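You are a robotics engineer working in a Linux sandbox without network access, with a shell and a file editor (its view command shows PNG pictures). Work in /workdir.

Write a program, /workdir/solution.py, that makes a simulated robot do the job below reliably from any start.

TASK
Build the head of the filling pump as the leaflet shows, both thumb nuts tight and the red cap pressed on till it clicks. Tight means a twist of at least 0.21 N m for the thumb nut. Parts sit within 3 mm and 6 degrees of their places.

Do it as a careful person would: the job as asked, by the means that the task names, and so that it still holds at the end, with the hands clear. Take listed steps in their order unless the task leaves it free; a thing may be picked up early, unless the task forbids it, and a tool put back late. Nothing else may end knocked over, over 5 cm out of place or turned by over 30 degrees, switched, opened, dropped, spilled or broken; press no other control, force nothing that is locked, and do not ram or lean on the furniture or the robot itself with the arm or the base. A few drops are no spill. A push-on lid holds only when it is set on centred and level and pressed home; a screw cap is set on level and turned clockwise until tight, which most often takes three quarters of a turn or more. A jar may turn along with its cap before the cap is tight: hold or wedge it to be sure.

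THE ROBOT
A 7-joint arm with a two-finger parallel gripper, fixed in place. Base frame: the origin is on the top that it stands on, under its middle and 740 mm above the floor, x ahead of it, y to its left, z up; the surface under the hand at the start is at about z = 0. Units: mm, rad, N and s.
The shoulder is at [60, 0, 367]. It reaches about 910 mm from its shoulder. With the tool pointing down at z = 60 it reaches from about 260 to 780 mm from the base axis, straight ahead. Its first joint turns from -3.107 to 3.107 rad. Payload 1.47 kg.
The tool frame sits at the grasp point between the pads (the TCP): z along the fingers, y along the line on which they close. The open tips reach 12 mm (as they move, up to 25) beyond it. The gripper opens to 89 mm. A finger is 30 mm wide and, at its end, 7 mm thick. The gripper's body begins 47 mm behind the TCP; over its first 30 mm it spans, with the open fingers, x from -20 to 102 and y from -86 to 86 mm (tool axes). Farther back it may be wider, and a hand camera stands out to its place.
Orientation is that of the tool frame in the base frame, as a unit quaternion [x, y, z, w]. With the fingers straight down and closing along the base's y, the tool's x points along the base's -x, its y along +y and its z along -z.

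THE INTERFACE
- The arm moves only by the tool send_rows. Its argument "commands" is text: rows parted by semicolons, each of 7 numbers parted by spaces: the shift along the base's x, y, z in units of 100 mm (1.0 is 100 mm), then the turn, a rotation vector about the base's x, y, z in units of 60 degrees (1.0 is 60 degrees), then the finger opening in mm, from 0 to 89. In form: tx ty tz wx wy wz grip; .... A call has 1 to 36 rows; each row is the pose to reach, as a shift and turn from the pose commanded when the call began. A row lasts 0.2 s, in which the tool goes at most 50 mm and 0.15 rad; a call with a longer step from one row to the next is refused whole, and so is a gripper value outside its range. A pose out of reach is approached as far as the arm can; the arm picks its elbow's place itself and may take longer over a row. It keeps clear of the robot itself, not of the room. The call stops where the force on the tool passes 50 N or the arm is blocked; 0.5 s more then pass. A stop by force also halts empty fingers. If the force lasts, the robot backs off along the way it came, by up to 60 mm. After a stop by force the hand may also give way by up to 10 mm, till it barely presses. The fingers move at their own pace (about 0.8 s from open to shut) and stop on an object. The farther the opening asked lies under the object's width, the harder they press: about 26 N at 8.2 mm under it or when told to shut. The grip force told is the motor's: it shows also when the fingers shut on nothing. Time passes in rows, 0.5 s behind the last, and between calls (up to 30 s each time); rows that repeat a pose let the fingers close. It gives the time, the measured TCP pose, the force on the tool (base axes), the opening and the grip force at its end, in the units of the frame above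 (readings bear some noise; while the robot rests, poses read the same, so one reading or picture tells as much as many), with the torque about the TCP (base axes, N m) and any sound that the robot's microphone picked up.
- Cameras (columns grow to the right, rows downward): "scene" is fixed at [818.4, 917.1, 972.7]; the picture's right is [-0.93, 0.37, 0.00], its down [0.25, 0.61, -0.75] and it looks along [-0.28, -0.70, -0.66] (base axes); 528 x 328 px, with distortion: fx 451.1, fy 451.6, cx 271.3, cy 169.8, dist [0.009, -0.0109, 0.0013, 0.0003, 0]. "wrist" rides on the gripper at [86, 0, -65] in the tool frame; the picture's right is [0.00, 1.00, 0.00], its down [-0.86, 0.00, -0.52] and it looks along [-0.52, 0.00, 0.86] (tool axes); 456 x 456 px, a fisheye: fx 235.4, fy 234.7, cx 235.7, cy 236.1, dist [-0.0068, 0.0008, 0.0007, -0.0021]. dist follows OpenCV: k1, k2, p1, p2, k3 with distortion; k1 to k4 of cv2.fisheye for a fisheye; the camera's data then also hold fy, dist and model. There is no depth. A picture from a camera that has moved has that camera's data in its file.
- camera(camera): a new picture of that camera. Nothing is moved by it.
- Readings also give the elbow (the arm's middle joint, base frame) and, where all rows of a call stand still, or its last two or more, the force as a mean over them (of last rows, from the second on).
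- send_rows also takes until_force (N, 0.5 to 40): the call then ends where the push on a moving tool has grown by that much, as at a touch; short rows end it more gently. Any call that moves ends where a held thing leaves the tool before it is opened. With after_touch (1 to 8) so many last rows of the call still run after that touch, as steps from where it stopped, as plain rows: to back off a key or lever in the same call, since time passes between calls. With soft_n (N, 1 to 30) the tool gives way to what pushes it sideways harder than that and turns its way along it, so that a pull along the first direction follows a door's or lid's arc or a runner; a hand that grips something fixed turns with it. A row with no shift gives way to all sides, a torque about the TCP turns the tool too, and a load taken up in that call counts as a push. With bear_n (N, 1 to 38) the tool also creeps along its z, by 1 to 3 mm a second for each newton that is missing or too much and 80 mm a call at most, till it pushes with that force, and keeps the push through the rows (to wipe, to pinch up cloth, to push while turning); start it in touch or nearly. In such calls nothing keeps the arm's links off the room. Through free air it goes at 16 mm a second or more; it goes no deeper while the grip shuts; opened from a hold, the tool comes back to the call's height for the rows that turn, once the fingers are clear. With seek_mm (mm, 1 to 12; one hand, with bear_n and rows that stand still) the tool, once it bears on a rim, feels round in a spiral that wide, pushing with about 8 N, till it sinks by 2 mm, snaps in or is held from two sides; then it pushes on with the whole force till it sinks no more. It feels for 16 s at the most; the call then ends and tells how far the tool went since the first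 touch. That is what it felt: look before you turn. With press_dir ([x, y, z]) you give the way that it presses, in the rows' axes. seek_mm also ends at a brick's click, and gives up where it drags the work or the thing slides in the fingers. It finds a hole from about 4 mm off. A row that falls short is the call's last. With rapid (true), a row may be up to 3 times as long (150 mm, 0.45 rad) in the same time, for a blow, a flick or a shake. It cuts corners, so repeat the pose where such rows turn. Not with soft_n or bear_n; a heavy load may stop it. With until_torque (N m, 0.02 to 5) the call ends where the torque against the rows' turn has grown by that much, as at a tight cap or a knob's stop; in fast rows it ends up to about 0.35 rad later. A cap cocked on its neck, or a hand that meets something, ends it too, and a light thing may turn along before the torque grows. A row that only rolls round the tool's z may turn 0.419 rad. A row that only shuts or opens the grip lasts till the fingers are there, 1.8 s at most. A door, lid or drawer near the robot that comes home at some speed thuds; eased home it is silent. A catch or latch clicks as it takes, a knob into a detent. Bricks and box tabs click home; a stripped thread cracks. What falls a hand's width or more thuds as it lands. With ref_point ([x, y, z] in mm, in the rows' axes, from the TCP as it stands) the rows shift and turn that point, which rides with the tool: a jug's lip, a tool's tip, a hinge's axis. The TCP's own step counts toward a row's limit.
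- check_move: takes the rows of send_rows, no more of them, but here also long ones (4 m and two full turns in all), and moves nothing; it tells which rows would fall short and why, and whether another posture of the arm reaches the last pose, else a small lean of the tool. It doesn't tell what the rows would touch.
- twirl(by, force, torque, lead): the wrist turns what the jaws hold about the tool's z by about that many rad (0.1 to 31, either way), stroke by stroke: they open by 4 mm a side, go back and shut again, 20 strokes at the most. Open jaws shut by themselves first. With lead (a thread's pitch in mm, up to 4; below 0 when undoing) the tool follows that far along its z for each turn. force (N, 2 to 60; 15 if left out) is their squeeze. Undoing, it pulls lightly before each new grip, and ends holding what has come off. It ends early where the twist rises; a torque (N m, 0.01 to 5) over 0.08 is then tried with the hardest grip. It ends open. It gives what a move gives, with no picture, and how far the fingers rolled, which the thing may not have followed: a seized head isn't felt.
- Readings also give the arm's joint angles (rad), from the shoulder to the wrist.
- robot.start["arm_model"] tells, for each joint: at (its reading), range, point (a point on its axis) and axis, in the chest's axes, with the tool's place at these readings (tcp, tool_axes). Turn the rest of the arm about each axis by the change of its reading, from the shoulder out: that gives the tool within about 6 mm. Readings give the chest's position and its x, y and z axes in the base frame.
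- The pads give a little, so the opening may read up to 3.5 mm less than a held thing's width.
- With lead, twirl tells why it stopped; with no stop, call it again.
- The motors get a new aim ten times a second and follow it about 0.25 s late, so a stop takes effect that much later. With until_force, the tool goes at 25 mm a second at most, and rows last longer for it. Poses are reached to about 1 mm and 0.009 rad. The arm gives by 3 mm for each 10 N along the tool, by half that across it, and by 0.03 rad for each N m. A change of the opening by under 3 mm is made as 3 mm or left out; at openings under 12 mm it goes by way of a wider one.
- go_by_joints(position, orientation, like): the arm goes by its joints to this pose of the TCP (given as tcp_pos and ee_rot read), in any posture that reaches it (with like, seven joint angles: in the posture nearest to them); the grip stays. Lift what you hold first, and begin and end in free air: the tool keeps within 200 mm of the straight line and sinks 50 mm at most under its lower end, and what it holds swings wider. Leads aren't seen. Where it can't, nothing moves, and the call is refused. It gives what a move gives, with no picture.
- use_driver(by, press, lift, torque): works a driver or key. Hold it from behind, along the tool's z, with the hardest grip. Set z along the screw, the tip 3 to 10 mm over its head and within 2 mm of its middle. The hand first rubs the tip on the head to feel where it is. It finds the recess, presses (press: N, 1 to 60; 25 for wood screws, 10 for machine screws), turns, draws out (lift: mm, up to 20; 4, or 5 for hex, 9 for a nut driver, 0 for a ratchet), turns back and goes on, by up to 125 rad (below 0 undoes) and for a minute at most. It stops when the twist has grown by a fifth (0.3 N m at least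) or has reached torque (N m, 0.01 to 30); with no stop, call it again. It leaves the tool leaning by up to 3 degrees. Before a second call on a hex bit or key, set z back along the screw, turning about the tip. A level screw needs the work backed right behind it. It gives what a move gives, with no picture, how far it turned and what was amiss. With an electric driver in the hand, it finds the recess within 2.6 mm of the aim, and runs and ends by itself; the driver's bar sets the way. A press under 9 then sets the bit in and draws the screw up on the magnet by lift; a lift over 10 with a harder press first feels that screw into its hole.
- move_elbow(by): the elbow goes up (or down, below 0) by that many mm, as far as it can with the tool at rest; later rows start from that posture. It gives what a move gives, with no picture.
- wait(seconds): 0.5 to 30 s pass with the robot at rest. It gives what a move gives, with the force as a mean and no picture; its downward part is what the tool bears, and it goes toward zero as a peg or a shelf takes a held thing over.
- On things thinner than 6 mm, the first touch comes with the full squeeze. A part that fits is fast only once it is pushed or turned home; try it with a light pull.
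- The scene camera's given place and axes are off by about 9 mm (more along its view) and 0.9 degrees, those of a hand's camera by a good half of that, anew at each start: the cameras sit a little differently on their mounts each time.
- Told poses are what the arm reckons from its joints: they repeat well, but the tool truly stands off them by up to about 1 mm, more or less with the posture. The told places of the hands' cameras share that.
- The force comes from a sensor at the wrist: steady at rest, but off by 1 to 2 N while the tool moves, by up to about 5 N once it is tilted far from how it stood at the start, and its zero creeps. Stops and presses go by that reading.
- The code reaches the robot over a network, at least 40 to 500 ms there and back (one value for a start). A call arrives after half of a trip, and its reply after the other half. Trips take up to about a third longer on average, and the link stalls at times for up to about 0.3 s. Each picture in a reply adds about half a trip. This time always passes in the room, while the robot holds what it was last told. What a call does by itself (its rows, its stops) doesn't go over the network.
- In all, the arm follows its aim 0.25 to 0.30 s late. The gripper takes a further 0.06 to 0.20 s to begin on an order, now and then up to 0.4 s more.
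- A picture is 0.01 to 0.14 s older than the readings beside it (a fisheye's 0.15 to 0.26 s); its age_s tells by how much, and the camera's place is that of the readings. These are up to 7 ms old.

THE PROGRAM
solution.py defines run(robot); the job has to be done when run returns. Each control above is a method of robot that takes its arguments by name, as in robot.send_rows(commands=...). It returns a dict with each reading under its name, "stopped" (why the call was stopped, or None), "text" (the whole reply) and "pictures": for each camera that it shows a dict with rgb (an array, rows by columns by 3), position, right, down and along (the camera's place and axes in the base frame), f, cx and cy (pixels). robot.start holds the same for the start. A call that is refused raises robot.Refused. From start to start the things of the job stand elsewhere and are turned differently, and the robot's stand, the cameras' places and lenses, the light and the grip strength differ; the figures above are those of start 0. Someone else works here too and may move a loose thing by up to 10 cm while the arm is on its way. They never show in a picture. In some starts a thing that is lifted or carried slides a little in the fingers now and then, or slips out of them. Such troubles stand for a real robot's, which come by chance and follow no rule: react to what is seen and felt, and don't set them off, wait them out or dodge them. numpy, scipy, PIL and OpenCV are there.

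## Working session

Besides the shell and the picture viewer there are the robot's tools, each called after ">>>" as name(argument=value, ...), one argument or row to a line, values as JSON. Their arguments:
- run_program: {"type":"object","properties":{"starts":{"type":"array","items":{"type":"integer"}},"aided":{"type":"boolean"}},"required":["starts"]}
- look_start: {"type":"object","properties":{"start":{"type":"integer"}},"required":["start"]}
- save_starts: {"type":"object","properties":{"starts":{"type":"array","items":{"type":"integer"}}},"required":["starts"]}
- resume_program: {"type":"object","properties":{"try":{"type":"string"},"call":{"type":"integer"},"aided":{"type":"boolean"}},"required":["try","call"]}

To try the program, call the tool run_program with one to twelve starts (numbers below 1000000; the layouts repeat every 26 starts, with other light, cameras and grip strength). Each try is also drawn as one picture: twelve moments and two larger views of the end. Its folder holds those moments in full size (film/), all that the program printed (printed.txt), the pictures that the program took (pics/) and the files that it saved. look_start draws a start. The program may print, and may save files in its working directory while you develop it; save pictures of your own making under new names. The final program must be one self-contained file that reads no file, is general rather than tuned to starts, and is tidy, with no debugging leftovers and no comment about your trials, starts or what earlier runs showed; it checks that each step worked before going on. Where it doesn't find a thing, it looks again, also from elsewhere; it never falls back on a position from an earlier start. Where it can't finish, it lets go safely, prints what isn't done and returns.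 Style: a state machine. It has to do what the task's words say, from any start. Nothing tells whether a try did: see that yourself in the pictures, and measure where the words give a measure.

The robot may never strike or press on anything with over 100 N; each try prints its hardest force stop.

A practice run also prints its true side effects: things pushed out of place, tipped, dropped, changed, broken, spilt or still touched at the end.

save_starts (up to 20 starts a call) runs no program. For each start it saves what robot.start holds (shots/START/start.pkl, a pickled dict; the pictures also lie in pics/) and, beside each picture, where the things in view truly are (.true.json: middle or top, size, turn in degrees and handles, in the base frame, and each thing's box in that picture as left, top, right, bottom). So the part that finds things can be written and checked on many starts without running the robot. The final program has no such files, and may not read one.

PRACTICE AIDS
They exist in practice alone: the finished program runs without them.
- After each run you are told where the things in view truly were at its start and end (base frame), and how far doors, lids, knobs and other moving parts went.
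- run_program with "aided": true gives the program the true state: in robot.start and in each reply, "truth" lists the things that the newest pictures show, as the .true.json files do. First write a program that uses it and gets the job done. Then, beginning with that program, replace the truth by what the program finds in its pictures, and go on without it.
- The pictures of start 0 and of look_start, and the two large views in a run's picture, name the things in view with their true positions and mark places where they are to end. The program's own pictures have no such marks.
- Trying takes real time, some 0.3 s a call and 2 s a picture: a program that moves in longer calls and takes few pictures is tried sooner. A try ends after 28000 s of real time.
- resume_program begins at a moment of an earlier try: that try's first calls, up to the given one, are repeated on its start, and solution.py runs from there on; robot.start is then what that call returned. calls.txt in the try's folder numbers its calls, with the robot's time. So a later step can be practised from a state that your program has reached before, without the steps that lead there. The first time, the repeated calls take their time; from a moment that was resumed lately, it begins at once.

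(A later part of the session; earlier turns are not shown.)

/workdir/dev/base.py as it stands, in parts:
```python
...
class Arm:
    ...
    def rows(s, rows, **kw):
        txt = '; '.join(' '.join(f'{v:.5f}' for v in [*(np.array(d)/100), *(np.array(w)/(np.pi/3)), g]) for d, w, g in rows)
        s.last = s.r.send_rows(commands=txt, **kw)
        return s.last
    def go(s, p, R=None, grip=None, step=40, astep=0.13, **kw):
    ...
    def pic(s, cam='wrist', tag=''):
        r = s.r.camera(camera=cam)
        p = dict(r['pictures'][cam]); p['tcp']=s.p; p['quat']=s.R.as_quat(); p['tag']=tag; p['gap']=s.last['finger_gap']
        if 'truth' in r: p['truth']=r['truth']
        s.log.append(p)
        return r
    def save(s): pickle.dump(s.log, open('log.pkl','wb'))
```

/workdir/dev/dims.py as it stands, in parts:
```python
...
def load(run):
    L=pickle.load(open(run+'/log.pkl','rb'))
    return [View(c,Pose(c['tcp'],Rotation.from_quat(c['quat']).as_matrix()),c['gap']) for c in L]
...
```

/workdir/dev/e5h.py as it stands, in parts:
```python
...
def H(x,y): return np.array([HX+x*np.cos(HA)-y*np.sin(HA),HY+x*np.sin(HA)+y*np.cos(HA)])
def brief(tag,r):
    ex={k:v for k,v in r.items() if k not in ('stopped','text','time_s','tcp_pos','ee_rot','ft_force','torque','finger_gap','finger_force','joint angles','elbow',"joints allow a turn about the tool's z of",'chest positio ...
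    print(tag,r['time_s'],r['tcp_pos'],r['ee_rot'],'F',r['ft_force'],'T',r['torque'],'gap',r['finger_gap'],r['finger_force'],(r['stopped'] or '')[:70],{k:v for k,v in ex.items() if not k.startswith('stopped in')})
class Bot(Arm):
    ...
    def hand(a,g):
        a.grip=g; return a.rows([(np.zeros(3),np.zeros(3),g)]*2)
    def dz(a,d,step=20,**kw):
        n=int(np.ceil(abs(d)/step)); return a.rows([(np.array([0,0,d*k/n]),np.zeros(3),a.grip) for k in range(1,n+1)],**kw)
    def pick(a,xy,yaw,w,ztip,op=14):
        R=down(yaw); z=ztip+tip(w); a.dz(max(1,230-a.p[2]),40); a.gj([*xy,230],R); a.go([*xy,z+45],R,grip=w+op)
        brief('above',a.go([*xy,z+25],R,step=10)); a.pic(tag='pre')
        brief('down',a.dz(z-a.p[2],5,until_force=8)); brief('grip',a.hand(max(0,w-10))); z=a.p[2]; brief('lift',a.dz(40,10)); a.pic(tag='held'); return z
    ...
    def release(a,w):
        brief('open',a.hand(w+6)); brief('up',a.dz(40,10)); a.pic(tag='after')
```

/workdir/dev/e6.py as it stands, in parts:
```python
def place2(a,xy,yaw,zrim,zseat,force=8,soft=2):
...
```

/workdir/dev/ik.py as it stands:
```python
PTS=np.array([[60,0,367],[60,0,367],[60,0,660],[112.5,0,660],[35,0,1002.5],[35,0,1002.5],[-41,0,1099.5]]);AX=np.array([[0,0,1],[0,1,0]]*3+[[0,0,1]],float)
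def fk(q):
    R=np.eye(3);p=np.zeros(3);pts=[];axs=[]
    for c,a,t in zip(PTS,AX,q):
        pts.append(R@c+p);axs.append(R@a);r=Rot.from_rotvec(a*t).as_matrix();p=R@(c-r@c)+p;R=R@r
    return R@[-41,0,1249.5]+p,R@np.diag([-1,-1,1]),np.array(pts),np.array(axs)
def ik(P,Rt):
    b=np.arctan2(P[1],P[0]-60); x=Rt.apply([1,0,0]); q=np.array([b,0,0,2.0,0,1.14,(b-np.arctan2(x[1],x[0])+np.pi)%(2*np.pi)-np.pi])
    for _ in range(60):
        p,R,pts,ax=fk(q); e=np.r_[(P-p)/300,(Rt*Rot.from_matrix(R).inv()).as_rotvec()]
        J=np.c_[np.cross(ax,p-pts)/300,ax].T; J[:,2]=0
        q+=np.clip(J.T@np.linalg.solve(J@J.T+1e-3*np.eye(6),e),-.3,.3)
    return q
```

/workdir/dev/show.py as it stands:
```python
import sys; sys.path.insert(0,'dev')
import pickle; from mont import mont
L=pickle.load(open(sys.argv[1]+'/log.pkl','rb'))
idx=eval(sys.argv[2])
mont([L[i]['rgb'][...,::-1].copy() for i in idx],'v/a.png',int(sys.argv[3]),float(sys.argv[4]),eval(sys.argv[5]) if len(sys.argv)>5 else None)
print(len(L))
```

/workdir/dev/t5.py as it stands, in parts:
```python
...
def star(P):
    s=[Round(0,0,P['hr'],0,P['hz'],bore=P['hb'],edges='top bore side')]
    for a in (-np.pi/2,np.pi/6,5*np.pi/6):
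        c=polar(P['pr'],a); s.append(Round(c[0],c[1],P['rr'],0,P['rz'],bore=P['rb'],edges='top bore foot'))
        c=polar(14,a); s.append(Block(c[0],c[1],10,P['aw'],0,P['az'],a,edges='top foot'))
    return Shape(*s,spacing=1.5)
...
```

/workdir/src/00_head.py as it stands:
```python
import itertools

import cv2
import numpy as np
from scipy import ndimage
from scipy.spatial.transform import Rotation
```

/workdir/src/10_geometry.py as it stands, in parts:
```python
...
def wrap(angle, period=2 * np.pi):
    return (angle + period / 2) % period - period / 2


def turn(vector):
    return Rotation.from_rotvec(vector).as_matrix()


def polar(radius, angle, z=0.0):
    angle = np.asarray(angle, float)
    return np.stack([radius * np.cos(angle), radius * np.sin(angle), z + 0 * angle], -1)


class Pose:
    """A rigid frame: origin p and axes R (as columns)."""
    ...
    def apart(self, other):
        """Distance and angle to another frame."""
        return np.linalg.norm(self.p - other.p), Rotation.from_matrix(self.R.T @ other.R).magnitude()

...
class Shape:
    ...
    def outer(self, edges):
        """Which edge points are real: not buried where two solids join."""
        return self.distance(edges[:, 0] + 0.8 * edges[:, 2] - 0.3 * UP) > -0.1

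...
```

>>> resume_program(
  try="runs/008_start20",
  call=110,
)

```text
start 20: the program ran to its end; ended at 458 s after 94 calls; force stops 0; side effects: none; picture: runs/009_start20/film.png
truly, at the start (base frame, mm): roller pin middle [311.0, 304.0, 26.0], turned -83.0 degrees; pump roller middle [507.0, 247.0, 11.0], turned 44.0 degrees; roller pin middle [316.0, 264.0, 26.0], turned -83.0 degrees; pump roller middle [390.0, 432.0, 11.0], turned -107.0 degrees; roller pin middle [321.0, 224.0, 26.0], turned -83.0 degrees; pump roller middle [245.0, 360.0, 11.0], turned -50.0 degrees; rotor star middle [321.0, 532.0, 9.0], turned -62.0 degrees; curved track middle [242.0, -129.0, 29.0], turned -76.0 degrees; tube guide middle [424.0, 180.0, 21.0], turned -152.0 degrees; pump cover middle [425.0, -198.0, 10.0], turned 75.0 degrees; thumb nut middle [385.0, -420.0, 8.0], turned -85.0 degrees; thumb nut middle [541.0, -347.0, 8.0], turned 25.0 degrees; shaft cap middle [462.0, -338.0, 10.0], turned 11.0 degrees; leaflet middle [644.0, 50.0, 133.0], turned -90.0 degrees
truly, at the end (base frame, mm): roller pin middle [329.0, 50.0, 97.0], turned -88.0 degrees; pump roller middle [330.0, 50.0, 97.0], turned 23.0 degrees; roller pin middle [368.0, 72.0, 97.0], turned -14.0 degrees; pump roller middle [368.0, 73.0, 97.0], turned -67.0 degrees; roller pin middle [368.0, 27.0, 97.0], turned -149.0 degrees; pump roller middle [369.0, 27.0, 97.0], turned -130.0 degrees; rotor star middle [349.0, 49.0, 117.0], turned -90.0 degrees; curved track middle [378.0, 50.0, 99.0], turned -91.0 degrees; tube guide middle [291.0, 50.0, 91.0], turned -90.0 degrees; pump cover middle [355.0, 50.0, 138.0], turned 91.0 degrees; thumb nut middle [355.0, -16.0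, 143.0], turned -39.0 degrees; thumb nut middle [541.0, -347.0, 8.0], turned 25.0 degrees; shaft cap middle [462.0, -338.0, 10.0], turned 11.0 degrees; leaflet middle [644.0, 50.0, 133.0], turned -90.0 degrees; pin block middle [316.0, 264.0, 8.0], turned -83.0 degrees
0.002] F [-0.4, -0.4, 0.0] T [0.06, -0.04, 0.01] gap 24.0 0.2  {}
down 275.8 [465.1, -208.8, 31.5] [0.991, -0.131, 0.001, -0.001] F [-1.0, -0.1, 2.8] T [0.05, 0.03, -0.01] gap 24.0 0.0  {}
grip 277.3 [465.4, -208.8, 31.5] [0.991, -0.131, 0.001, 0.0] F [-0.5, -0.4, 3.2] T [0.15, -0.17, 0.02] gap 12.0 27.6  {'mean force': [-0.58, -0.7, 2.96]}
lift 278.9 [464.3, -208.2, 70.1] [0.991, -0.131, 0.001, -0.001] F [-0.3, -0.7, -1.9] T [0.1, -0.1, 0.01] gap 12.0 27.6  {}
over 287.1 [395.8, 50.4, 186.6] [1.0, 0.005, 0.002, -0.002] F [-0.6, -0.6, -1.5] T [0.09, -0.13, 0.01] gap 12.0 28.6  {}
   want [396.19931126  50.40764807] 182.5 159.5
in 290.6 [396.8, 50.3, 159.8] [1.0, 0.005, 0.001, -0.001] F [-1.3, -0.3, 0.7] T [-0.09, -0.03, -0.03] gap 12.0 28.1 stopped in row 11: the force on the tool changed by as much as was ask {}
open 291.9 [397.0, 50.4, 159.9] [1.0, 0.005, 0.001, -0.001] F [-0.4, -0.4, 0.3] T [0.05, -0.07, 0.02] gap 16.3 0.1  {'mean force': [-0.68, -0.28, 0.4]}
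up 293.5 [396.4, 50.1, 199.2] [1.0, 0.005, 0.002, -0.002] F [-0.2, -0.6, 0.0] T [0.1, -0.02, 0.01] gap 16.3 0.1  {}
above 301.3 [384.9, -420.2, 53.9] [0.939, -0.343, -0.001, 0.0] F [-0.3, -0.8, 0.3] T [0.12, -0.03, 0.01] gap 43.5 0.0  {}
down 303.4 [384.5, -420.0, 30.1] [0.941, -0.339, -0.001, 0.0] F [-0.2, -0.4, 0.3] T [0.06, -0.02, 0.01] gap 43.5 0.0  {}
grip 305.0 [384.4, -420.1, 30.3] [0.941, -0.339, -0.001, 0.0] F [-0.2, -0.5, 0.3] T [0.04, 0.0, 0.01] gap 28.0 22.7  {'mean force': [-0.3, -0.55, 0.36]}
lift 306.5 [384.5, -419.7, 69.1] [0.941, -0.339, -0.001, 0.0] F [-0.8, -0.5, -1.0] T [0.09, -0.1, 0.01] gap 28.0 22.0  {}
over 314.3 [355.4, -16.1, 185.7] [0.708, -0.706, 0.001, -0.002] F [-0.2, -0.4, -0.4] T [0.06, -0.02, 0.01] gap 28.0 22.0  {}
   want [355.58255543 -15.82889129] 181.3 179.3
in 316.2 [355.8, -15.9, 175.1] [0.708, -0.706, 0.001, -0.002] F [-0.1, -0.4, -0.6] T [0.05, -0.01, 0.01] gap 28.0 22.5  {}
twirl 365.8 [355.5, -16.4, 172.3] [0.875, -0.484, 0.003, 0.002] F [-0.5, -0.8, -0.1] T [0.11, -0.08, 0.01] gap 42.4 0.0  {'mean force': [-0.41, -0.62, -0.2], 'fingers rolled': 12.008, 'strokes': 6}
twirl 415.7 [355.8, -16.6, 169.4] [0.975, -0.223, 0.01, 0.004] F [-0.5, -0.5, -0.2] T [0.09, -0.05, 0.01] gap 42.4 0.1  {'mean force': [-0.42, -0.59, -0.21], 'fingers rolled': 12.008, 'strokes': 6}
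twirl 457.5 [354.9, -16.1, 167.0] [-0.052, 0.999, -0.005, 0.005] F [0.2, -0.4, -0.1] T [0.07, 0.04, 0.01] gap 42.4 0.0  {'mean force': [0.11, -0.34, -0.08], 'fingers rolled': 12.008, 'strokes': 5}
```

```bash
cd /workdir; d=$(ls -d runs/*start20 | tail -1); echo $d; grep -v -E '^(above|up|open)' $d/printed.txt | cut -c1-200  | head -34
```

```text
runs/009_start20
down 193.5 [334.7, 531.4, 34.0] [0.962, -0.274, -0.002, 0.0] F [-0.4, -0.8, 0.0] T [0.12, -0.04, 0.01] gap 37.6 0.1  {}
grip 195.0 [334.3, 531.7, 34.3] [0.962, -0.272, 0.0, 0.002] F [-0.4, -1.1, 0.6] T [0.14, -0.11, 0.01] gap 24.0 25.6  {'mean force': [-0.39, -1.06, 0.39]}
lift 196.5 [334.0, 531.0, 74.1] [0.962, -0.272, 0.0, 0.002] F [-0.5, -0.6, -0.6] T [0.09, -0.07, 0.01] gap 24.0 25.6  {}
over 204.0 [359.4, 42.7, 188.3] [0.868, -0.497, -0.001, 0.0] F [-0.3, -0.6, -0.3] T [0.08, -0.04, 0.01] gap 24.0 26.2  {}
   want [359.74510205  42.40198562] 184.3 142.3
in 208.5 [359.6, 42.8, 142.3] [0.868, -0.497, -0.001, 0.0] F [0.0, -0.5, 0.0] T [0.07, -0.01, 0.01] gap 24.0 25.5 stopped in row 17: the force on the tool changed by as much as was ask {}
down 219.5 [267.4, -122.4, 65.3] [0.79, -0.614, -0.001, 0.001] F [-0.1, -0.7, 0.1] T [0.09, -0.02, 0.01] gap 30.1 0.1  {}
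grip 221.1 [267.2, -122.1, 65.3] [0.792, -0.61, -0.001, 0.001] F [-0.1, -0.2, 0.7] T [0.07, -0.1, 0.0] gap 16.3 27.3  {'mean force': [-0.15, -0.68, 0.19]}
lift 222.7 [266.7, -121.8, 105.0] [0.792, -0.61, -0.001, -0.001] F [-0.5, -0.4, -2.3] T [0.07, -0.11, 0.01] gap 16.3 27.7  {}
over 229.2 [403.0, 50.1, 220.9] [0.711, -0.703, -0.002, 0.002] F [-0.2, -0.4, -2.4] T [0.06, -0.08, 0.02] gap 16.3 27.7  {}
   want [403.69918527  50.45112028] 216.3 135.3
in 236.4 [404.4, 50.5, 135.6] [0.714, -0.7, 0.001, -0.002] F [-0.2, -0.5, -2.3] T [0.08, -0.09, 0.0] gap 16.3 27.3 stopped in row 30: the force on the tool changed by as much as was ask {}
down 249.0 [432.5, 185.1, 54.4] [0.969, 0.247, 0.0, -0.001] F [-0.6, -0.6, 0.0] T [0.08, -0.08, 0.0] gap 25.9 0.1  {}
grip 250.6 [432.0, 184.8, 54.5] [0.969, 0.247, 0.0, -0.001] F [-0.2, -0.6, 0.2] T [0.06, -0.05, 0.01] gap 17.9 24.9  {'mean force': [-0.31, -0.63, 0.2]}
lift 252.1 [431.8, 184.5, 94.8] [0.969, 0.247, 0.0, -0.001] F [-0.2, -0.4, -0.6] T [0.07, -0.02, 0.0] gap 17.9 25.3  {}
over 260.2 [291.9, 59.9, 137.9] [0.706, 0.708, -0.002, 0.002] F [-0.4, -0.4, -0.3] T [0.07, -0.06, 0.0] gap 17.9 25.5  {}
   want [291.14311217  59.79886918] 133.5 124.5
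in 262.1 [292.0, 59.3, 130.6] [0.706, 0.708, -0.003, 0.002] F [-0.1, -1.2, -0.6] T [0.05, 0.01, 0.0] gap 17.9 24.8 stopped in row 5: the force on the tool changed by as much as was aske {}
in 263.7 [292.1, 59.0, 124.4] [0.707, 0.708, -0.002, 0.001] F [-0.6, -0.1, 0.4] T [0.01, 0.0, 0.0] gap 17.9 25.0 stopped in row 4: the force on the tool changed by as much as was aske {}
down 275.8 [465.1, -208.8, 31.5] [0.991, -0.131, 0.001, -0.001] F [-1.0, -0.1, 2.8] T [0.05, 0.03, -0.01] gap 24.0 0.0  {}
grip 277.3 [465.4, -208.8, 31.5] [0.991, -0.131, 0.001, 0.0] F [-0.5, -0.4, 3.2] T [0.15, -0.17, 0.02] gap 12.0 27.6  {'mean force': [-0.58, -0.7, 2.96]}
lift 278.9 [464.3, -208.2, 70.1] [0.991, -0.131, 0.001, -0.001] F [-0.3, -0.7, -1.9] T [0.1, -0.1, 0.01] gap 12.0 27.6  {}
over 287.1 [395.8, 50.4, 186.6] [1.0, 0.005, 0.002, -0.002] F [-0.6, -0.6, -1.5] T [0.09, -0.13, 0.01] gap 12.0 28.6  {}
   want [396.19931126  50.40764807] 182.5 159.5
in 290.6 [396.8, 50.3, 159.8] [1.0, 0.005, 0.001, -0.001] F [-1.3, -0.3, 0.7] T [-0.09, -0.03, -0.03] gap 12.0 28.1 stopped in row 11: the force on the tool changed by as much as was ask {}
down 303.4 [384.5, -420.0, 30.1] [0.941, -0.339, -0.001, 0.0] F [-0.2, -0.4, 0.3] T [0.06, -0.02, 0.01] gap 43.5 0.0  {}
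grip 305.0 [384.4, -420.1, 30.3] [0.941, -0.339, -0.001, 0.0] F [-0.2, -0.5, 0.3] T [0.04, 0.0, 0.01] gap 28.0 22.7  {'mean force': [-0.3, -0.55, 0.36]}
lift 306.5 [384.5, -419.7, 69.1] [0.941, -0.339, -0.001, 0.0] F [-0.8, -0.5, -1.0] T [0.09, -0.1, 0.01] gap 28.0 22.0  {}
over 314.3 [355.4, -16.1, 185.7] [0.708, -0.706, 0.001, -0.002] F [-0.2, -0.4, -0.4] T [0.06, -0.02, 0.01] gap 28.0 22.0  {}
   want [355.58255543 -15.82889129] 181.3 179.3
in 316.2 [355.8, -15.9, 175.1] [0.708, -0.706, 0.001, -0.002] F [-0.1, -0.4, -0.6] T [0.05, -0.01, 0.01] gap 28.0 22.5  {}
twirl 365.8 [355.5, -16.4, 172.3] [0.875, -0.484, 0.003, 0.002] F [-0.5, -0.8, -0.1] T [0.11, -0.08, 0.01] gap 42.4 0.0  {'mean force': [-0.41, -0.62, -0.2], 'fingers rolled': 12.008, 'strokes': 6}
twirl 415.7 [355.8, -16.6, 169.4] [0.975, -0.223, 0.01, 0.004] F [-0.5, -0.5, -0.2] T [0.09, -0.05, 0.01] gap 42.4 0.1  {'mean force': [-0.42, -0.59, -0.21], 'fingers rolled': 12.008, 'strokes': 6}
twirl 457.5 [354.9, -16.1, 167.0] [-0.052, 0.999, -0.005, 0.005] F [0.2, -0.4, -0.1] T [0.07, 0.04, 0.01] gap 42.4 0.0  {'mean force': [0.11, -0.34, -0.08], 'fingers rolled': 12.008, 'strokes': 5}
```

```bash
cd /workdir; d=runs/009_start20; python3 dev/show.py $d "[0,1,2,3,5,6,7,9,11,13,14,15,17,18,19,21]" 4 1.3 "(85,130,385,430)"
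```

```text
22
```

View /workdir/v/a.png

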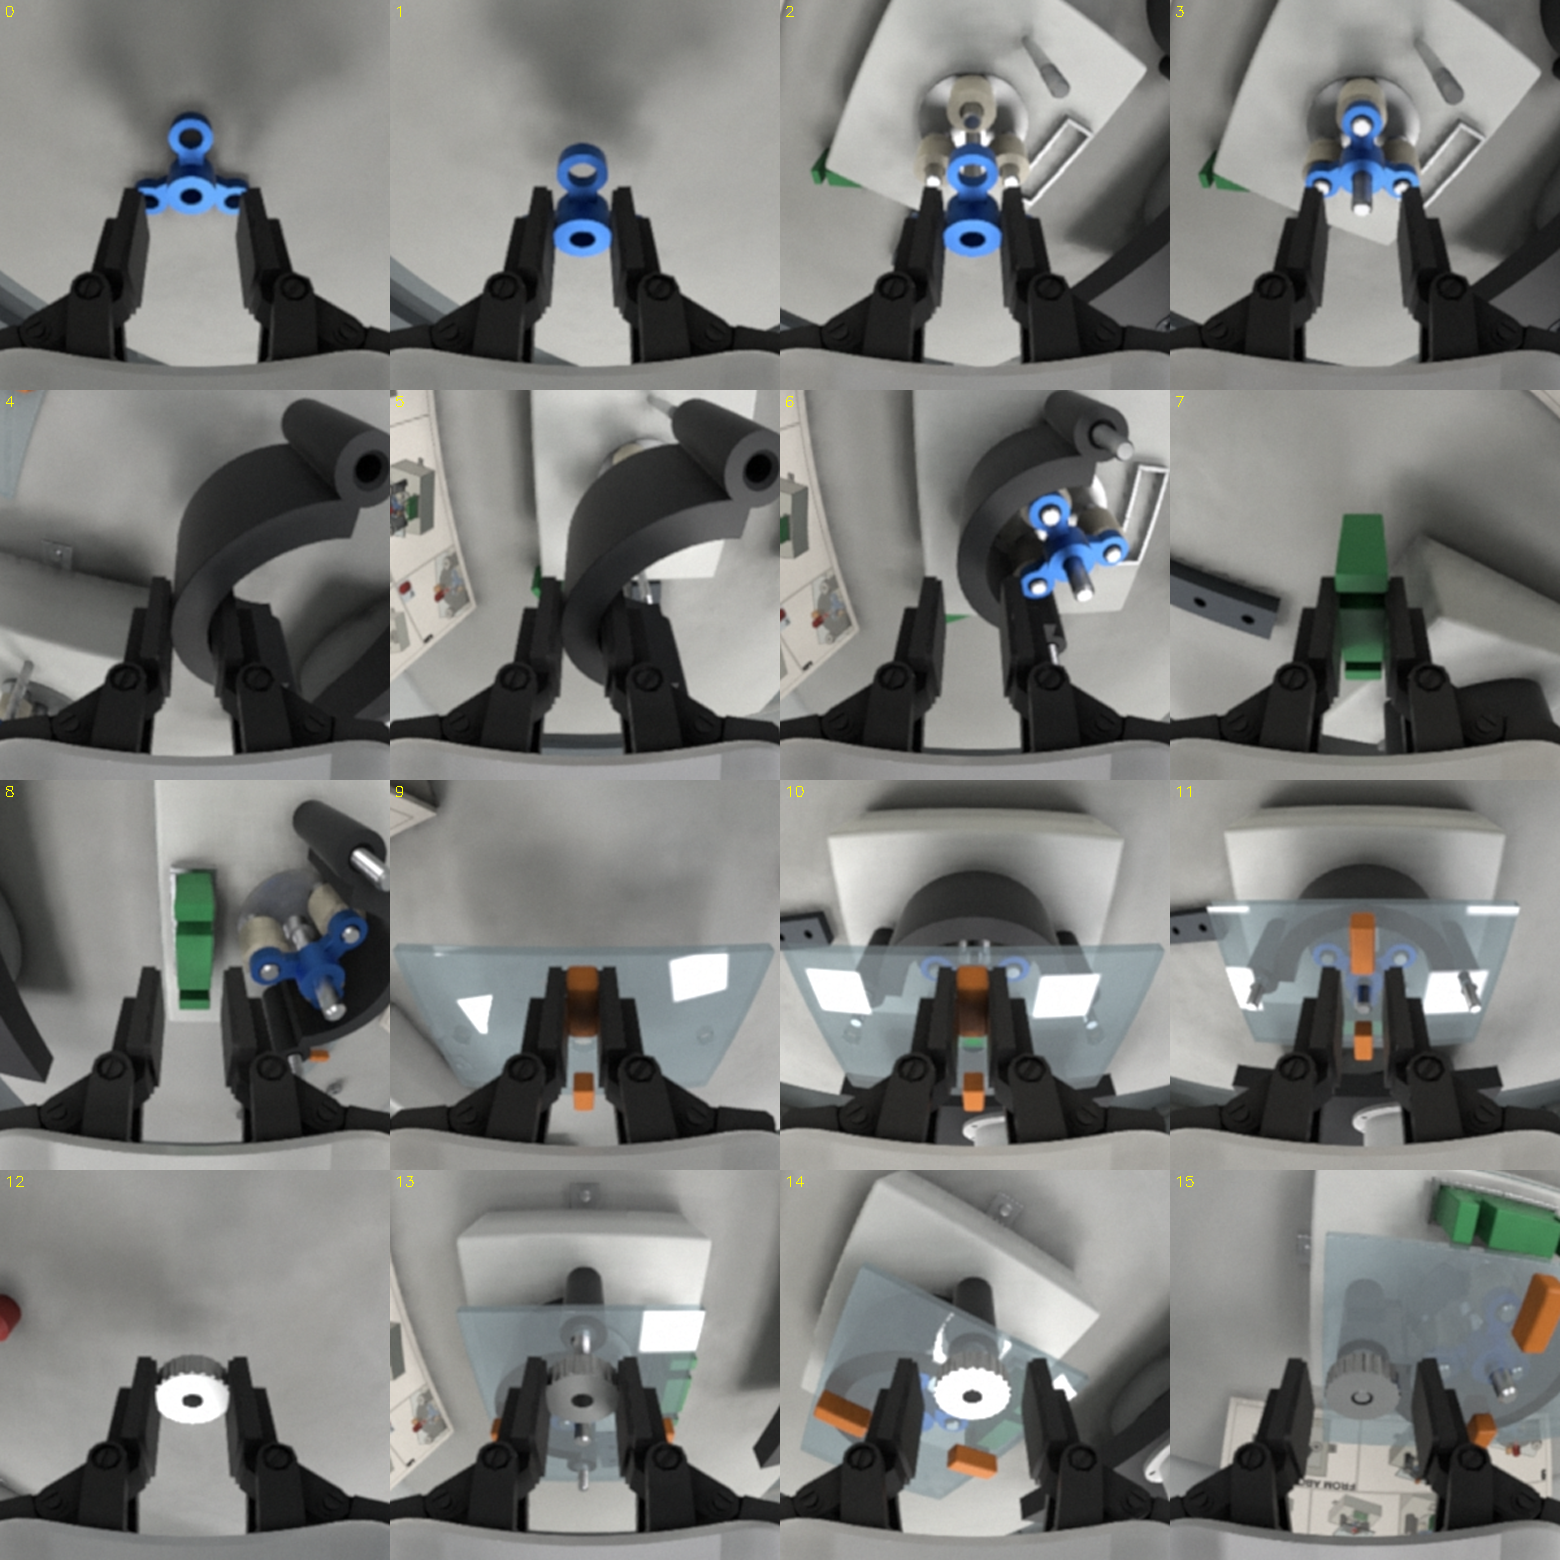

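```bash
cd /workdir
tail -4 runs/009_start20/calls.txt
cat > dev/e7.py <<'E'
def run(robot):
    a=Bot(robot); r=np.radians; u=lambda t:np.array([np.cos(t),np.sin(t)])
    try:
        for k in range(2):
            a.last=robot.twirl(by=12,lead=1.25,torque=0.3); brief('twirl',a.last); print(a.last['text'][-300:])
            if a.last['fingers rolled']<11: break
        a.grip=42; a.go(a.p,a.R); a.hand(15); 
        brief('check',a.rows([(np.zeros(3),np.array([0,0,-0.02*k]),15) for k in range(1,9)],until_torque=0.3))
        brief('still',a.hand(15))
        a.release(34)
        z=a.pick([541,-347],r(150),28,5)
        place2(a,H(-66,0),r(270),z+151,z+140,force=6)
        a.pic(tag='on')
        for k in range(2):
            a.last=robot.twirl(by=31,lead=1.5,torque=0.3); brief('twirl',a.last); print(a.last['text'][-300:])
            if a.last['fingers rolled']<30: break
        a.release(34)
        z=a.pick([462,-338],r(150),22,4)
        place2(a,H(0,0),r(270),z+151,z+145,force=6)
        for f in (12,20,30):
            brief('press',a.dz(-16,2,until_force=f))
        a.release(22)
    finally: a.save()
E
sed -n '1,10p' dev/e6.py > dev/e6h.py; cat dev/base.py dev/ik.py dev/e5h.py dev/e6h.py dev/e7.py > solution.py; python3 -m py_compile solution.py
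```

```text
201 415.7 s twirl
202 416.0 s camera
203 457.5 s twirl
204 457.8 s camera
```

>>> resume_program(
  try="runs/009_start20",
  call=204,
)

```text
start 20: the program ran to its end; ended at 634 s after 50 calls; force stops 0; side effects: none; picture: runs/010_start20/film.png
truly, at the start (base frame, mm): roller pin middle [311.0, 304.0, 26.0], turned -83.0 degrees; pump roller middle [507.0, 247.0, 11.0], turned 44.0 degrees; roller pin middle [316.0, 264.0, 26.0], turned -83.0 degrees; pump roller middle [390.0, 432.0, 11.0], turned -107.0 degrees; roller pin middle [321.0, 224.0, 26.0], turned -83.0 degrees; pump roller middle [245.0, 360.0, 11.0], turned -50.0 degrees; rotor star middle [321.0, 532.0, 9.0], turned -62.0 degrees; curved track middle [242.0, -129.0, 29.0], turned -76.0 degrees; tube guide middle [424.0, 180.0, 21.0], turned -152.0 degrees; pump cover middle [425.0, -198.0, 10.0], turned 75.0 degrees; thumb nut middle [385.0, -420.0, 8.0], turned -85.0 degrees; thumb nut middle [541.0, -347.0, 8.0], turned 25.0 degrees; shaft cap middle [462.0, -338.0, 10.0], turned 11.0 degrees; leaflet middle [644.0, 50.0, 133.0], turned -90.0 degrees
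truly, at the end (base frame, mm): roller pin middle [329.0, 50.0, 97.0], turned -88.0 degrees; pump roller middle [330.0, 50.0, 97.0], turned 23.0 degrees; roller pin middle [368.0, 72.0, 97.0], turned -14.0 degrees; pump roller middle [368.0, 73.0, 97.0], turned -67.0 degrees; pump roller middle [369.0, 27.0, 97.0], turned -130.0 degrees; rotor star middle [349.0, 49.0, 117.0], turned -90.0 degrees; curved track middle [378.0, 50.0, 99.0], turned -91.0 degrees; tube guide middle [291.0, 50.0, 91.0], turned -90.0 degrees; pump cover middle [355.0, 50.0, 138.0], turned 91.0 degrees; thumb nut middle [355.0, -16.0, 142.0], turned 86.0 degrees; thumb nut middle [355.0, 116.0, 145.0], turned 47.0 degrees; shaft cap middle [355.0, 50.0, 146.0], turned 134.0 degrees; pin block middle [316.0, 264.0, 8.0], turned -83.0 degrees; leaflet middle [644.0, 50.0, 133.0], turned -90.0 degrees
] gap 28.8 27.9 stopped in row 4: the force on the tool changed by as much as was aske {}
twirl 598.4 [355.3, 115.7, 166.1] [0.0, 1.0, 0.004, -0.004] F [0.1, -0.6, -0.4] T [0.09, 0.02, 0.0] gap 43.2 0.0  {'mean force': [0.03, -0.56, -0.43], 'fingers rolled': 20.42, 'strokes': 7}
, -0.56, -0.43]
torque: [0.09, 0.02, 0.0]
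finger_gap: 43.2
finger_force: 0.0
joint angles: [-0.691, -0.391, 1.148, 2.745, 0.618, 0.667, 3.058]
elbow: [20.0, 94.8, 645.9]
chest position: [0.0, 0.1, 366.7]
chest axes: [[1.0, 0.0, 0.0], [0.0, 1.0, 0.0], [0.0, 0.0, 1.0]]
fingers rolled: 20.42
strokes: 7
open 600.0 [355.3, 115.8, 166.1] [0.0, 1.0, 0.004, -0.004] F [0.1, -0.6, -0.4] T [0.09, 0.02, 0.0] gap 39.2 0.1  {'mean force': [0.04, -0.47, -0.41]}
up 601.6 [355.2, 115.6, 206.8] [0.0, 1.0, 0.004, -0.003] F [0.0, -0.8, -0.3] T [0.13, 0.01, -0.01] gap 39.7 0.0  {}
above 610.2 [460.5, -337.1, 53.2] [0.967, -0.255, -0.001, 0.001] F [0.0, -0.6, -0.3] T [0.09, 0.01, 0.01] gap 35.2 0.1  {}
down 612.3 [461.0, -337.5, 29.6] [0.967, -0.255, 0.0, 0.002] F [-0.1, -0.4, -0.1] T [0.05, -0.01, 0.0] gap 35.2 0.1  {}
grip 613.8 [461.0, -337.4, 29.4] [0.967, -0.255, 0.0, 0.002] F [-0.1, -0.3, -0.1] T [0.05, -0.01, 0.0] gap 21.6 23.6  {'mean force': [-0.17, -0.25, -0.04]}
lift 615.4 [460.7, -337.2, 69.4] [0.967, -0.255, -0.001, 0.001] F [0.0, -0.4, -0.6] T [0.06, 0.01, 0.01] gap 21.6 23.5  {}
over 622.6 [354.9, 50.2, 184.5] [0.705, 0.71, 0.003, 0.001] F [-0.2, -0.5, -0.5] T [0.08, -0.02, 0.0] gap 21.6 23.0  {}
   want [355.2   50.17] 180.4 174.4
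in 624.7 [355.4, 49.7, 176.0] [0.705, 0.71, 0.002, 0.001] F [-0.2, -1.0, 0.7] T [0.04, 0.0, 0.01] gap 21.6 24.1 stopped in row 5: the force on the tool changed by as much as was aske {}
press 626.3 [355.5, 49.5, 174.7] [0.705, 0.71, 0.003, 0.001] F [-0.4, -0.7, -0.4] T [0.1, -0.05, 0.0] gap 21.6 23.5 stopped in row 4: the force on the tool changed by as much as was aske {}
press 628.6 [355.8, 48.6, 163.8] [0.705, 0.709, 0.004, 0.001] F [-4.0, -5.3, 11.5] T [0.09, 0.04, 0.01] gap 21.6 23.5  {}
press 631.0 [355.5, 49.2, 160.0] [0.705, 0.709, 0.003, -0.001] F [-2.3, -0.9, 3.7] T [0.27, -0.02, -0.01] gap 21.6 22.9 stopped in row 8: the force on the tool changed by as much as was aske {'heard': 'snap'}
open 632.3 [355.3, 49.3, 159.6] [0.705, 0.709, 0.004, 0.0] F [0.1, -3.3, 1.2] T [0.1, -0.07, 0.02] gap 27.2 0.0  {'mean force': [-0.28, -2.3, 2.04]}
up 633.9 [355.0, 49.9, 199.8] [0.705, 0.709, 0.004, -0.001] F [-0.4, -0.4, -0.2] T [0.07, -0.05, 0.0] gap 27.5 0.0  {}
```

```bash
cd /workdir; d=$(ls -d runs/*start20 | tail -1); echo $d; grep -v -E '^(above|up|open|chest|elbow|joint)' $d/printed.txt | cut -c1-260  | head -50
```

```text
runs/010_start20
twirl 499.6 [355.2, -16.5, 165.8] [0.834, 0.552, 0.005, 0.005] F [-0.3, -1.0, -0.1] T [0.14, -0.04, 0.01] gap 42.9 0.2 the twist at the wrist rose to the torque asked for {'mean force': [-0.35, -0.98, -0.18], 'fingers rolled': 4.119, 'strokes': 5}
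nger_force: 0.2
fingers rolled: 4.119
strokes: 5
stopped: the twist at the wrist rose to the torque asked for
check 503.2 [355.2, -16.5, 165.8] [0.834, 0.551, 0.004, 0.005] F [-0.5, -0.4, 0.7] T [0.11, 0.02, 0.01] gap 28.5 28.1 stopped in row 3: the torque grew by the amount asked; the commanded p {}
still 504.3 [355.2, -16.5, 165.8] [0.834, 0.552, 0.004, 0.006] F [0.4, -0.8, -0.3] T [0.06, -0.01, 0.07] gap 28.5 28.3  {'mean force': [-0.08, -0.65, 0.14]}
down 518.3 [540.3, -348.1, 29.5] [0.966, -0.259, -0.001, 0.001] F [-0.1, -0.3, -0.3] T [0.06, -0.01, 0.0] gap 42.4 0.1  {}
grip 519.8 [540.2, -348.1, 29.3] [0.966, -0.259, -0.001, 0.001] F [-0.1, -0.3, 0.1] T [0.07, -0.02, 0.01] gap 28.8 28.3  {'mean force': [-0.1, -0.35, 0.02]}
lift 521.5 [540.2, -348.2, 69.6] [0.966, -0.259, -0.001, 0.001] F [-0.1, -0.2, -0.7] T [0.04, -0.01, 0.01] gap 28.8 28.1  {}
over 529.8 [354.4, 116.4, 183.6] [0.705, 0.71, 0.0, 0.0] F [0.1, -0.6, -0.4] T [0.08, 0.03, 0.0] gap 28.8 28.0  {}
   want [354.81744457 116.16889129] 180.3 169.3
in 531.8 [355.8, 115.9, 177.0] [0.705, 0.709, -0.001, 0.002] F [0.0, -1.1, -0.8] T [0.0, -0.03, 0.0] gap 28.8 27.6 stopped in row 5: the force on the tool changed by as much as was aske {}
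in 533.2 [355.7, 115.2, 170.5] [0.705, 0.709, -0.001, 0.002] F [-0.2, -0.8, -0.2] T [0.06, -0.04, 0.0] gap 28.8 27.9 stopped in row 4: the force on the tool changed by as much as was aske {}
twirl 598.4 [355.3, 115.7, 166.1] [0.0, 1.0, 0.004, -0.004] F [0.1, -0.6, -0.4] T [0.09, 0.02, 0.0] gap 43.2 0.0  {'mean force': [0.03, -0.56, -0.43], 'fingers rolled': 20.42, 'strokes': 7}
, -0.56, -0.43]
torque: [0.09, 0.02, 0.0]
finger_gap: 43.2
finger_force: 0.0
fingers rolled: 20.42
strokes: 7
down 612.3 [461.0, -337.5, 29.6] [0.967, -0.255, 0.0, 0.002] F [-0.1, -0.4, -0.1] T [0.05, -0.01, 0.0] gap 35.2 0.1  {}
grip 613.8 [461.0, -337.4, 29.4] [0.967, -0.255, 0.0, 0.002] F [-0.1, -0.3, -0.1] T [0.05, -0.01, 0.0] gap 21.6 23.6  {'mean force': [-0.17, -0.25, -0.04]}
lift 615.4 [460.7, -337.2, 69.4] [0.967, -0.255, -0.001, 0.001] F [0.0, -0.4, -0.6] T [0.06, 0.01, 0.01] gap 21.6 23.5  {}
over 622.6 [354.9, 50.2, 184.5] [0.705, 0.71, 0.003, 0.001] F [-0.2, -0.5, -0.5] T [0.08, -0.02, 0.0] gap 21.6 23.0  {}
   want [355.2   50.17] 180.4 174.4
in 624.7 [355.4, 49.7, 176.0] [0.705, 0.71, 0.002, 0.001] F [-0.2, -1.0, 0.7] T [0.04, 0.0, 0.01] gap 21.6 24.1 stopped in row 5: the force on the tool changed by as much as was aske {}
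press 626.3 [355.5, 49.5, 174.7] [0.705, 0.71, 0.003, 0.001] F [-0.4, -0.7, -0.4] T [0.1, -0.05, 0.0] gap 21.6 23.5 stopped in row 4: the force on the tool changed by as much as was aske {}
press 628.6 [355.8, 48.6, 163.8] [0.705, 0.709, 0.004, 0.001] F [-4.0, -5.3, 11.5] T [0.09, 0.04, 0.01] gap 21.6 23.5  {}
press 631.0 [355.5, 49.2, 160.0] [0.705, 0.709, 0.003, -0.001] F [-2.3, -0.9, 3.7] T [0.27, -0.02, -0.01] gap 21.6 22.9 stopped in row 8: the force on the tool changed by as much as was aske {'heard': 'snap'}
```

```bash
cd /workdir
cat > src/30_kinematics.py <<'E'
# ---------------------------------------------------------------- the arm's chain

SHOULDER = np.array([60.0, 0.0, 367.0])
UPPER_ARM = np.array([52.5, 0.0, 293.0])
FOREARM = np.array([-77.5, 0.0, 342.5])
WRIST = np.array([-76.0, 0.0, 247.0])


def about(axis, angles):
    return turn(np.multiply.outer(angles, np.eye(3)[axis]))


def chain(q):
    """Elbow, wrist and tool frame at these joint angles."""
    upper = about(2, q[0]) @ about(1, q[1]) @ about(2, q[2])
    fore = upper @ about(1, q[3])
    hand = fore @ about(2, q[4]) @ about(1, q[5])
    elbow = SHOULDER + upper @ UPPER_ARM
    wrist = elbow + fore @ FOREARM
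    return elbow, wrist, Pose(wrist + hand @ WRIST, hand @ about(2, q[6] + np.pi))


def postures(tool, limits, count=360):
    """Sets of joint angles that give this tool frame, sampled along the last joint."""
    q7 = np.tile(np.linspace(*limits[6], count), 2)
    hand = tool.R @ about(2, -q7 - np.pi)
    reach = tool.p - hand @ WRIST - SHOULDER
    a, b = np.linalg.norm(UPPER_ARM), np.linalg.norm(FOREARM)
    bend = ((reach ** 2).sum(1) - a * a - b * b) / (2 * a * b)
    q4 = np.arccos(np.clip(bend, -1, 1)) + np.arctan2(*UPPER_ARM[::2]) - np.arctan2(*FOREARM[::2])
    in_fore = about(1, -q4) @ UPPER_ARM + FOREARM
    in_hand = np.einsum("nij,ni->nj", hand, reach)
    sine = -in_hand[:, 1] / np.minimum(in_fore[:, 0], -1e-6)
    q5 = np.arcsin(np.clip(sine, -1, 1))
    q5[count:] = wrap(np.pi - q5[count:])
    q6 = wrap(np.arctan2(in_fore[:, 0] * np.cos(q5), in_fore[:, 2]) - np.arctan2(in_hand[:, 0], in_hand[:, 2]))
    upper = hand @ about(1, -q6) @ about(2, -q5) @ about(1, -q4)
    q1, q3 = np.arctan2(upper[:, 1, 2], upper[:, 0, 2]), np.arctan2(upper[:, 2, 1], -upper[:, 2, 0])
    q2 = np.arccos(np.clip(upper[:, 2, 2], -1, 1))
    real = (np.abs(bend) < 1) & (np.abs(sine) < 1)
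    q = np.concatenate([np.stack([q1, q2, q3, q4, q5, q6, q7], 1)[real],
                        np.stack([wrap(q1 + np.pi), -q2, wrap(q3 + np.pi), q4, q5, q6, q7], 1)[real]])
    return q[((q >= limits[:, 0]) & (q <= limits[:, 1])).all(1)]


def strain(q, limits):
    """How awkward postures are: elbow swung out, wrist rolled over, joints near their ends."""
    room = np.minimum(q - limits[:, 0], limits[:, 1] - q)
    swing = np.abs(np.sin(q[:, 2]) * np.sin(q[:, 1]))
    return (0.25 * q[:, 2] ** 2 + 1.5 * swing ** 2 + 0.1 * q[:, 4] ** 2 + 0.02 * q[:, 6] ** 2
            + 25 * (np.maximum(0.3 - room, 0) ** 2).sum(1))


def best_posture(tool, limits, like=None):
    """The easiest joint angles for a tool frame (kept near `like`) and their strain; None if out of reach."""
    q = postures(tool, limits)
    if not len(q):
        return None, np.inf
    effort = strain(q, limits)
    best = np.argmin(effort if like is None else 0.3 * effort + ((q - like) ** 2).sum(1))
    return q[best], effort[best]


def hand_frame(position, heading, tilt=0.0):
    """Fingers down, the camera looking along `heading`; tilt leans the fingers that way too."""
    return Pose(position, about(2, heading) @ about(1, np.pi - tilt))
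E
cat > dev/t7.py <<'E'
import pickle,time
exec(''.join(open('src/'+f).read() for f in ('00_head.py','10_geometry.py','30_kinematics.py')))
np.set_printoptions(suppress=True,precision=2,linewidth=150)
lim=np.array(pickle.load(open('shots/0/start.pkl','rb'))['arm_model']['range'])
for p,h,t in [((380,-150,380),np.pi,0),((330,0,125),np.pi,0),((290,0,125),np.pi,0),((260,0,125),np.pi,0),((260,0,125),2,0),((260,0,125),1,0),((220,0,125),np.pi/2,0),((220,0,240),np.pi/2,0),((400,0,125),0,0),((154,-89,27),2.4,0.4),((154,-89,27),-0.7,-0.6),((-2,-161,27),1.2,0),((431,608,55),4.2,0),((535,682,30),4.1,-0.6),((535,682,30),4.1,-0.8)]:
    T=hand_frame(p,h,t); t0=time.time(); q,e=best_posture(T,lim)
    print(p,h,t,q,round(e,2),None if q is None else (chain(q)[0],np.round(chain(q)[2].apart(T),4)),round(time.time()-t0,4))
E
python3 dev/t7.py
cat > dev/e8.py <<'E'
import pickle
def run(robot):
    lim=np.array(robot.start['arm_model']['range']); log=[]
    def keep(r,cam='wrist',base=None):
        b=base or r
        p=dict(r['pictures'][cam]); p['tcp']=b['tcp_pos']; p['quat']=b['ee_rot']; p['gap']=b['finger_gap']; p['truth']=r.get('truth'); log.append(p)
    keep(robot.start); keep(robot.start,'scene')
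    bs=[-80,-40,0,40,80]
    if robot.start['tcp_pos'][1]>0: bs=bs[::-1]
    p=np.array(robot.start['tcp_pos']); b0=np.arctan2(p[1],p[0]-60)
    for b in [None]+bs:
        a=b0 if b is None else np.radians(b)
        T=hand_frame(polar(390,a,345)+[60,0,0],a+np.pi,-0.3); q,_=best_posture(T,lim)
        r=robot.go_by_joints(position=T.p.tolist(),orientation=Rotation.from_matrix(T.R).as_quat().tolist(),like=q.tolist())
        print(r['time_s'],r['stopped'],np.round(q-r['joint angles'],2))
        if b is not None: keep(robot.camera(camera='wrist'),base=r)
    pickle.dump(log,open('log.pkl','wb'))
E
cat src/00_head.py src/10_geometry.py src/30_kinematics.py dev/e8.py > solution.py
```

```text
(380, -150, 380) 3.141592653589793 0 [-0.43 -0.42 -0.01  2.3  -0.    1.27 -0.43] 0.0 (array([ -6.36,  29.42, 655.68]), array([0., 0.])) 0.0028
(330, 0, 125) 3.141592653589793 0 [-0.02 -0.18  0.03  2.96  0.01  0.36 -0.01] 0.24 (array([ 59.94,   1.33, 664.66]), array([0., 0.])) 0.0018
(290, 0, 125) 3.141592653589793 0 [-0.82  0.2   0.95  2.59  2.76 -0.46 -2.68] 1.17 (array([152.18, -36.32, 647.69]), array([0., 0.])) 0.0016
(260, 0, 125) 3.141592653589793 0 [-1.16  0.16  1.3   2.7   2.76 -0.43 -2.66] 1.36 (array([130.41, -35.13, 654.08]), array([0., 0.])) 0.0015
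(260, 0, 125) 2 0 [-1.16  0.16  1.29  2.7   2.77 -0.43 -1.52] 1.27 (array([130.41, -35.  , 654.09]), array([0., 0.])) 0.0013
(260, 0, 125) 1 0 [-1.16  0.16  1.3   2.7   2.76 -0.43 -0.52] 1.23 (array([130.42, -35.32, 654.05]), array([0., 0.])) 0.0014
(220, 0, 125) 1.5707963267948966 0 [ 1.44 -0.26 -1.19  2.87  2.54 -0.44 -0.76] 1.1 (array([101.01, -62.34, 655.16]), array([0., 0.])) 0.0014
(220, 0, 240) 1.5707963267948966 0 [ 0.87 -0.56 -0.59  2.74  2.76 -0.92 -0.98] 1.0 (array([   5.05, -109.82,  638.16]), array([0., 0.])) 0.0014
(400, 0, 125) 0 0 [-1.46  0.22  1.37  2.7  -0.52  0.45 -2.77] 0.72 (array([119.25, -69.55, 650.3 ]), array([0., 0.])) 0.0015
(154, -89, 27) 2.4 0.4 [-1.56  0.37  0.5   2.96 -0.88  0.38  0.59] 0.43 (array([  86.79, -147.96,  623.9 ]), array([0., 0.])) 0.0014
(154, -89, 27) -0.7 -0.6 [-0.09  0.44 -0.47  2.83  0.49  0.58  2.77] 0.29 (array([224.55, -38.04, 612.12]), array([0., 0.])) 0.0014
(-2, -161, 27) 1.2 0 [-1.19  0.39 -0.33  2.86  2.2   0.15 -1.76] 0.59 (array([ 101.97, -152.1 ,  619.41]), array([0., 0.])) 0.0014
(431, 608, 55) 4.2 0 [ 1.03  1.31 -0.02  0.74  0.02  1.09 -0.04] 0.0 (array([213.43, 253.91, 391.38]), array([0., 0.])) 0.0014
(535, 682, 30) 4.1 -0.6 None inf None 0.0008
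(535, 682, 30) 4.1 -0.8 [ 0.96  1.56 -0.    0.74 -0.02  0.04  0.03] 0.0 (array([228.05, 240.57, 317.1 ]), array([0., 0.])) 0.0013
```

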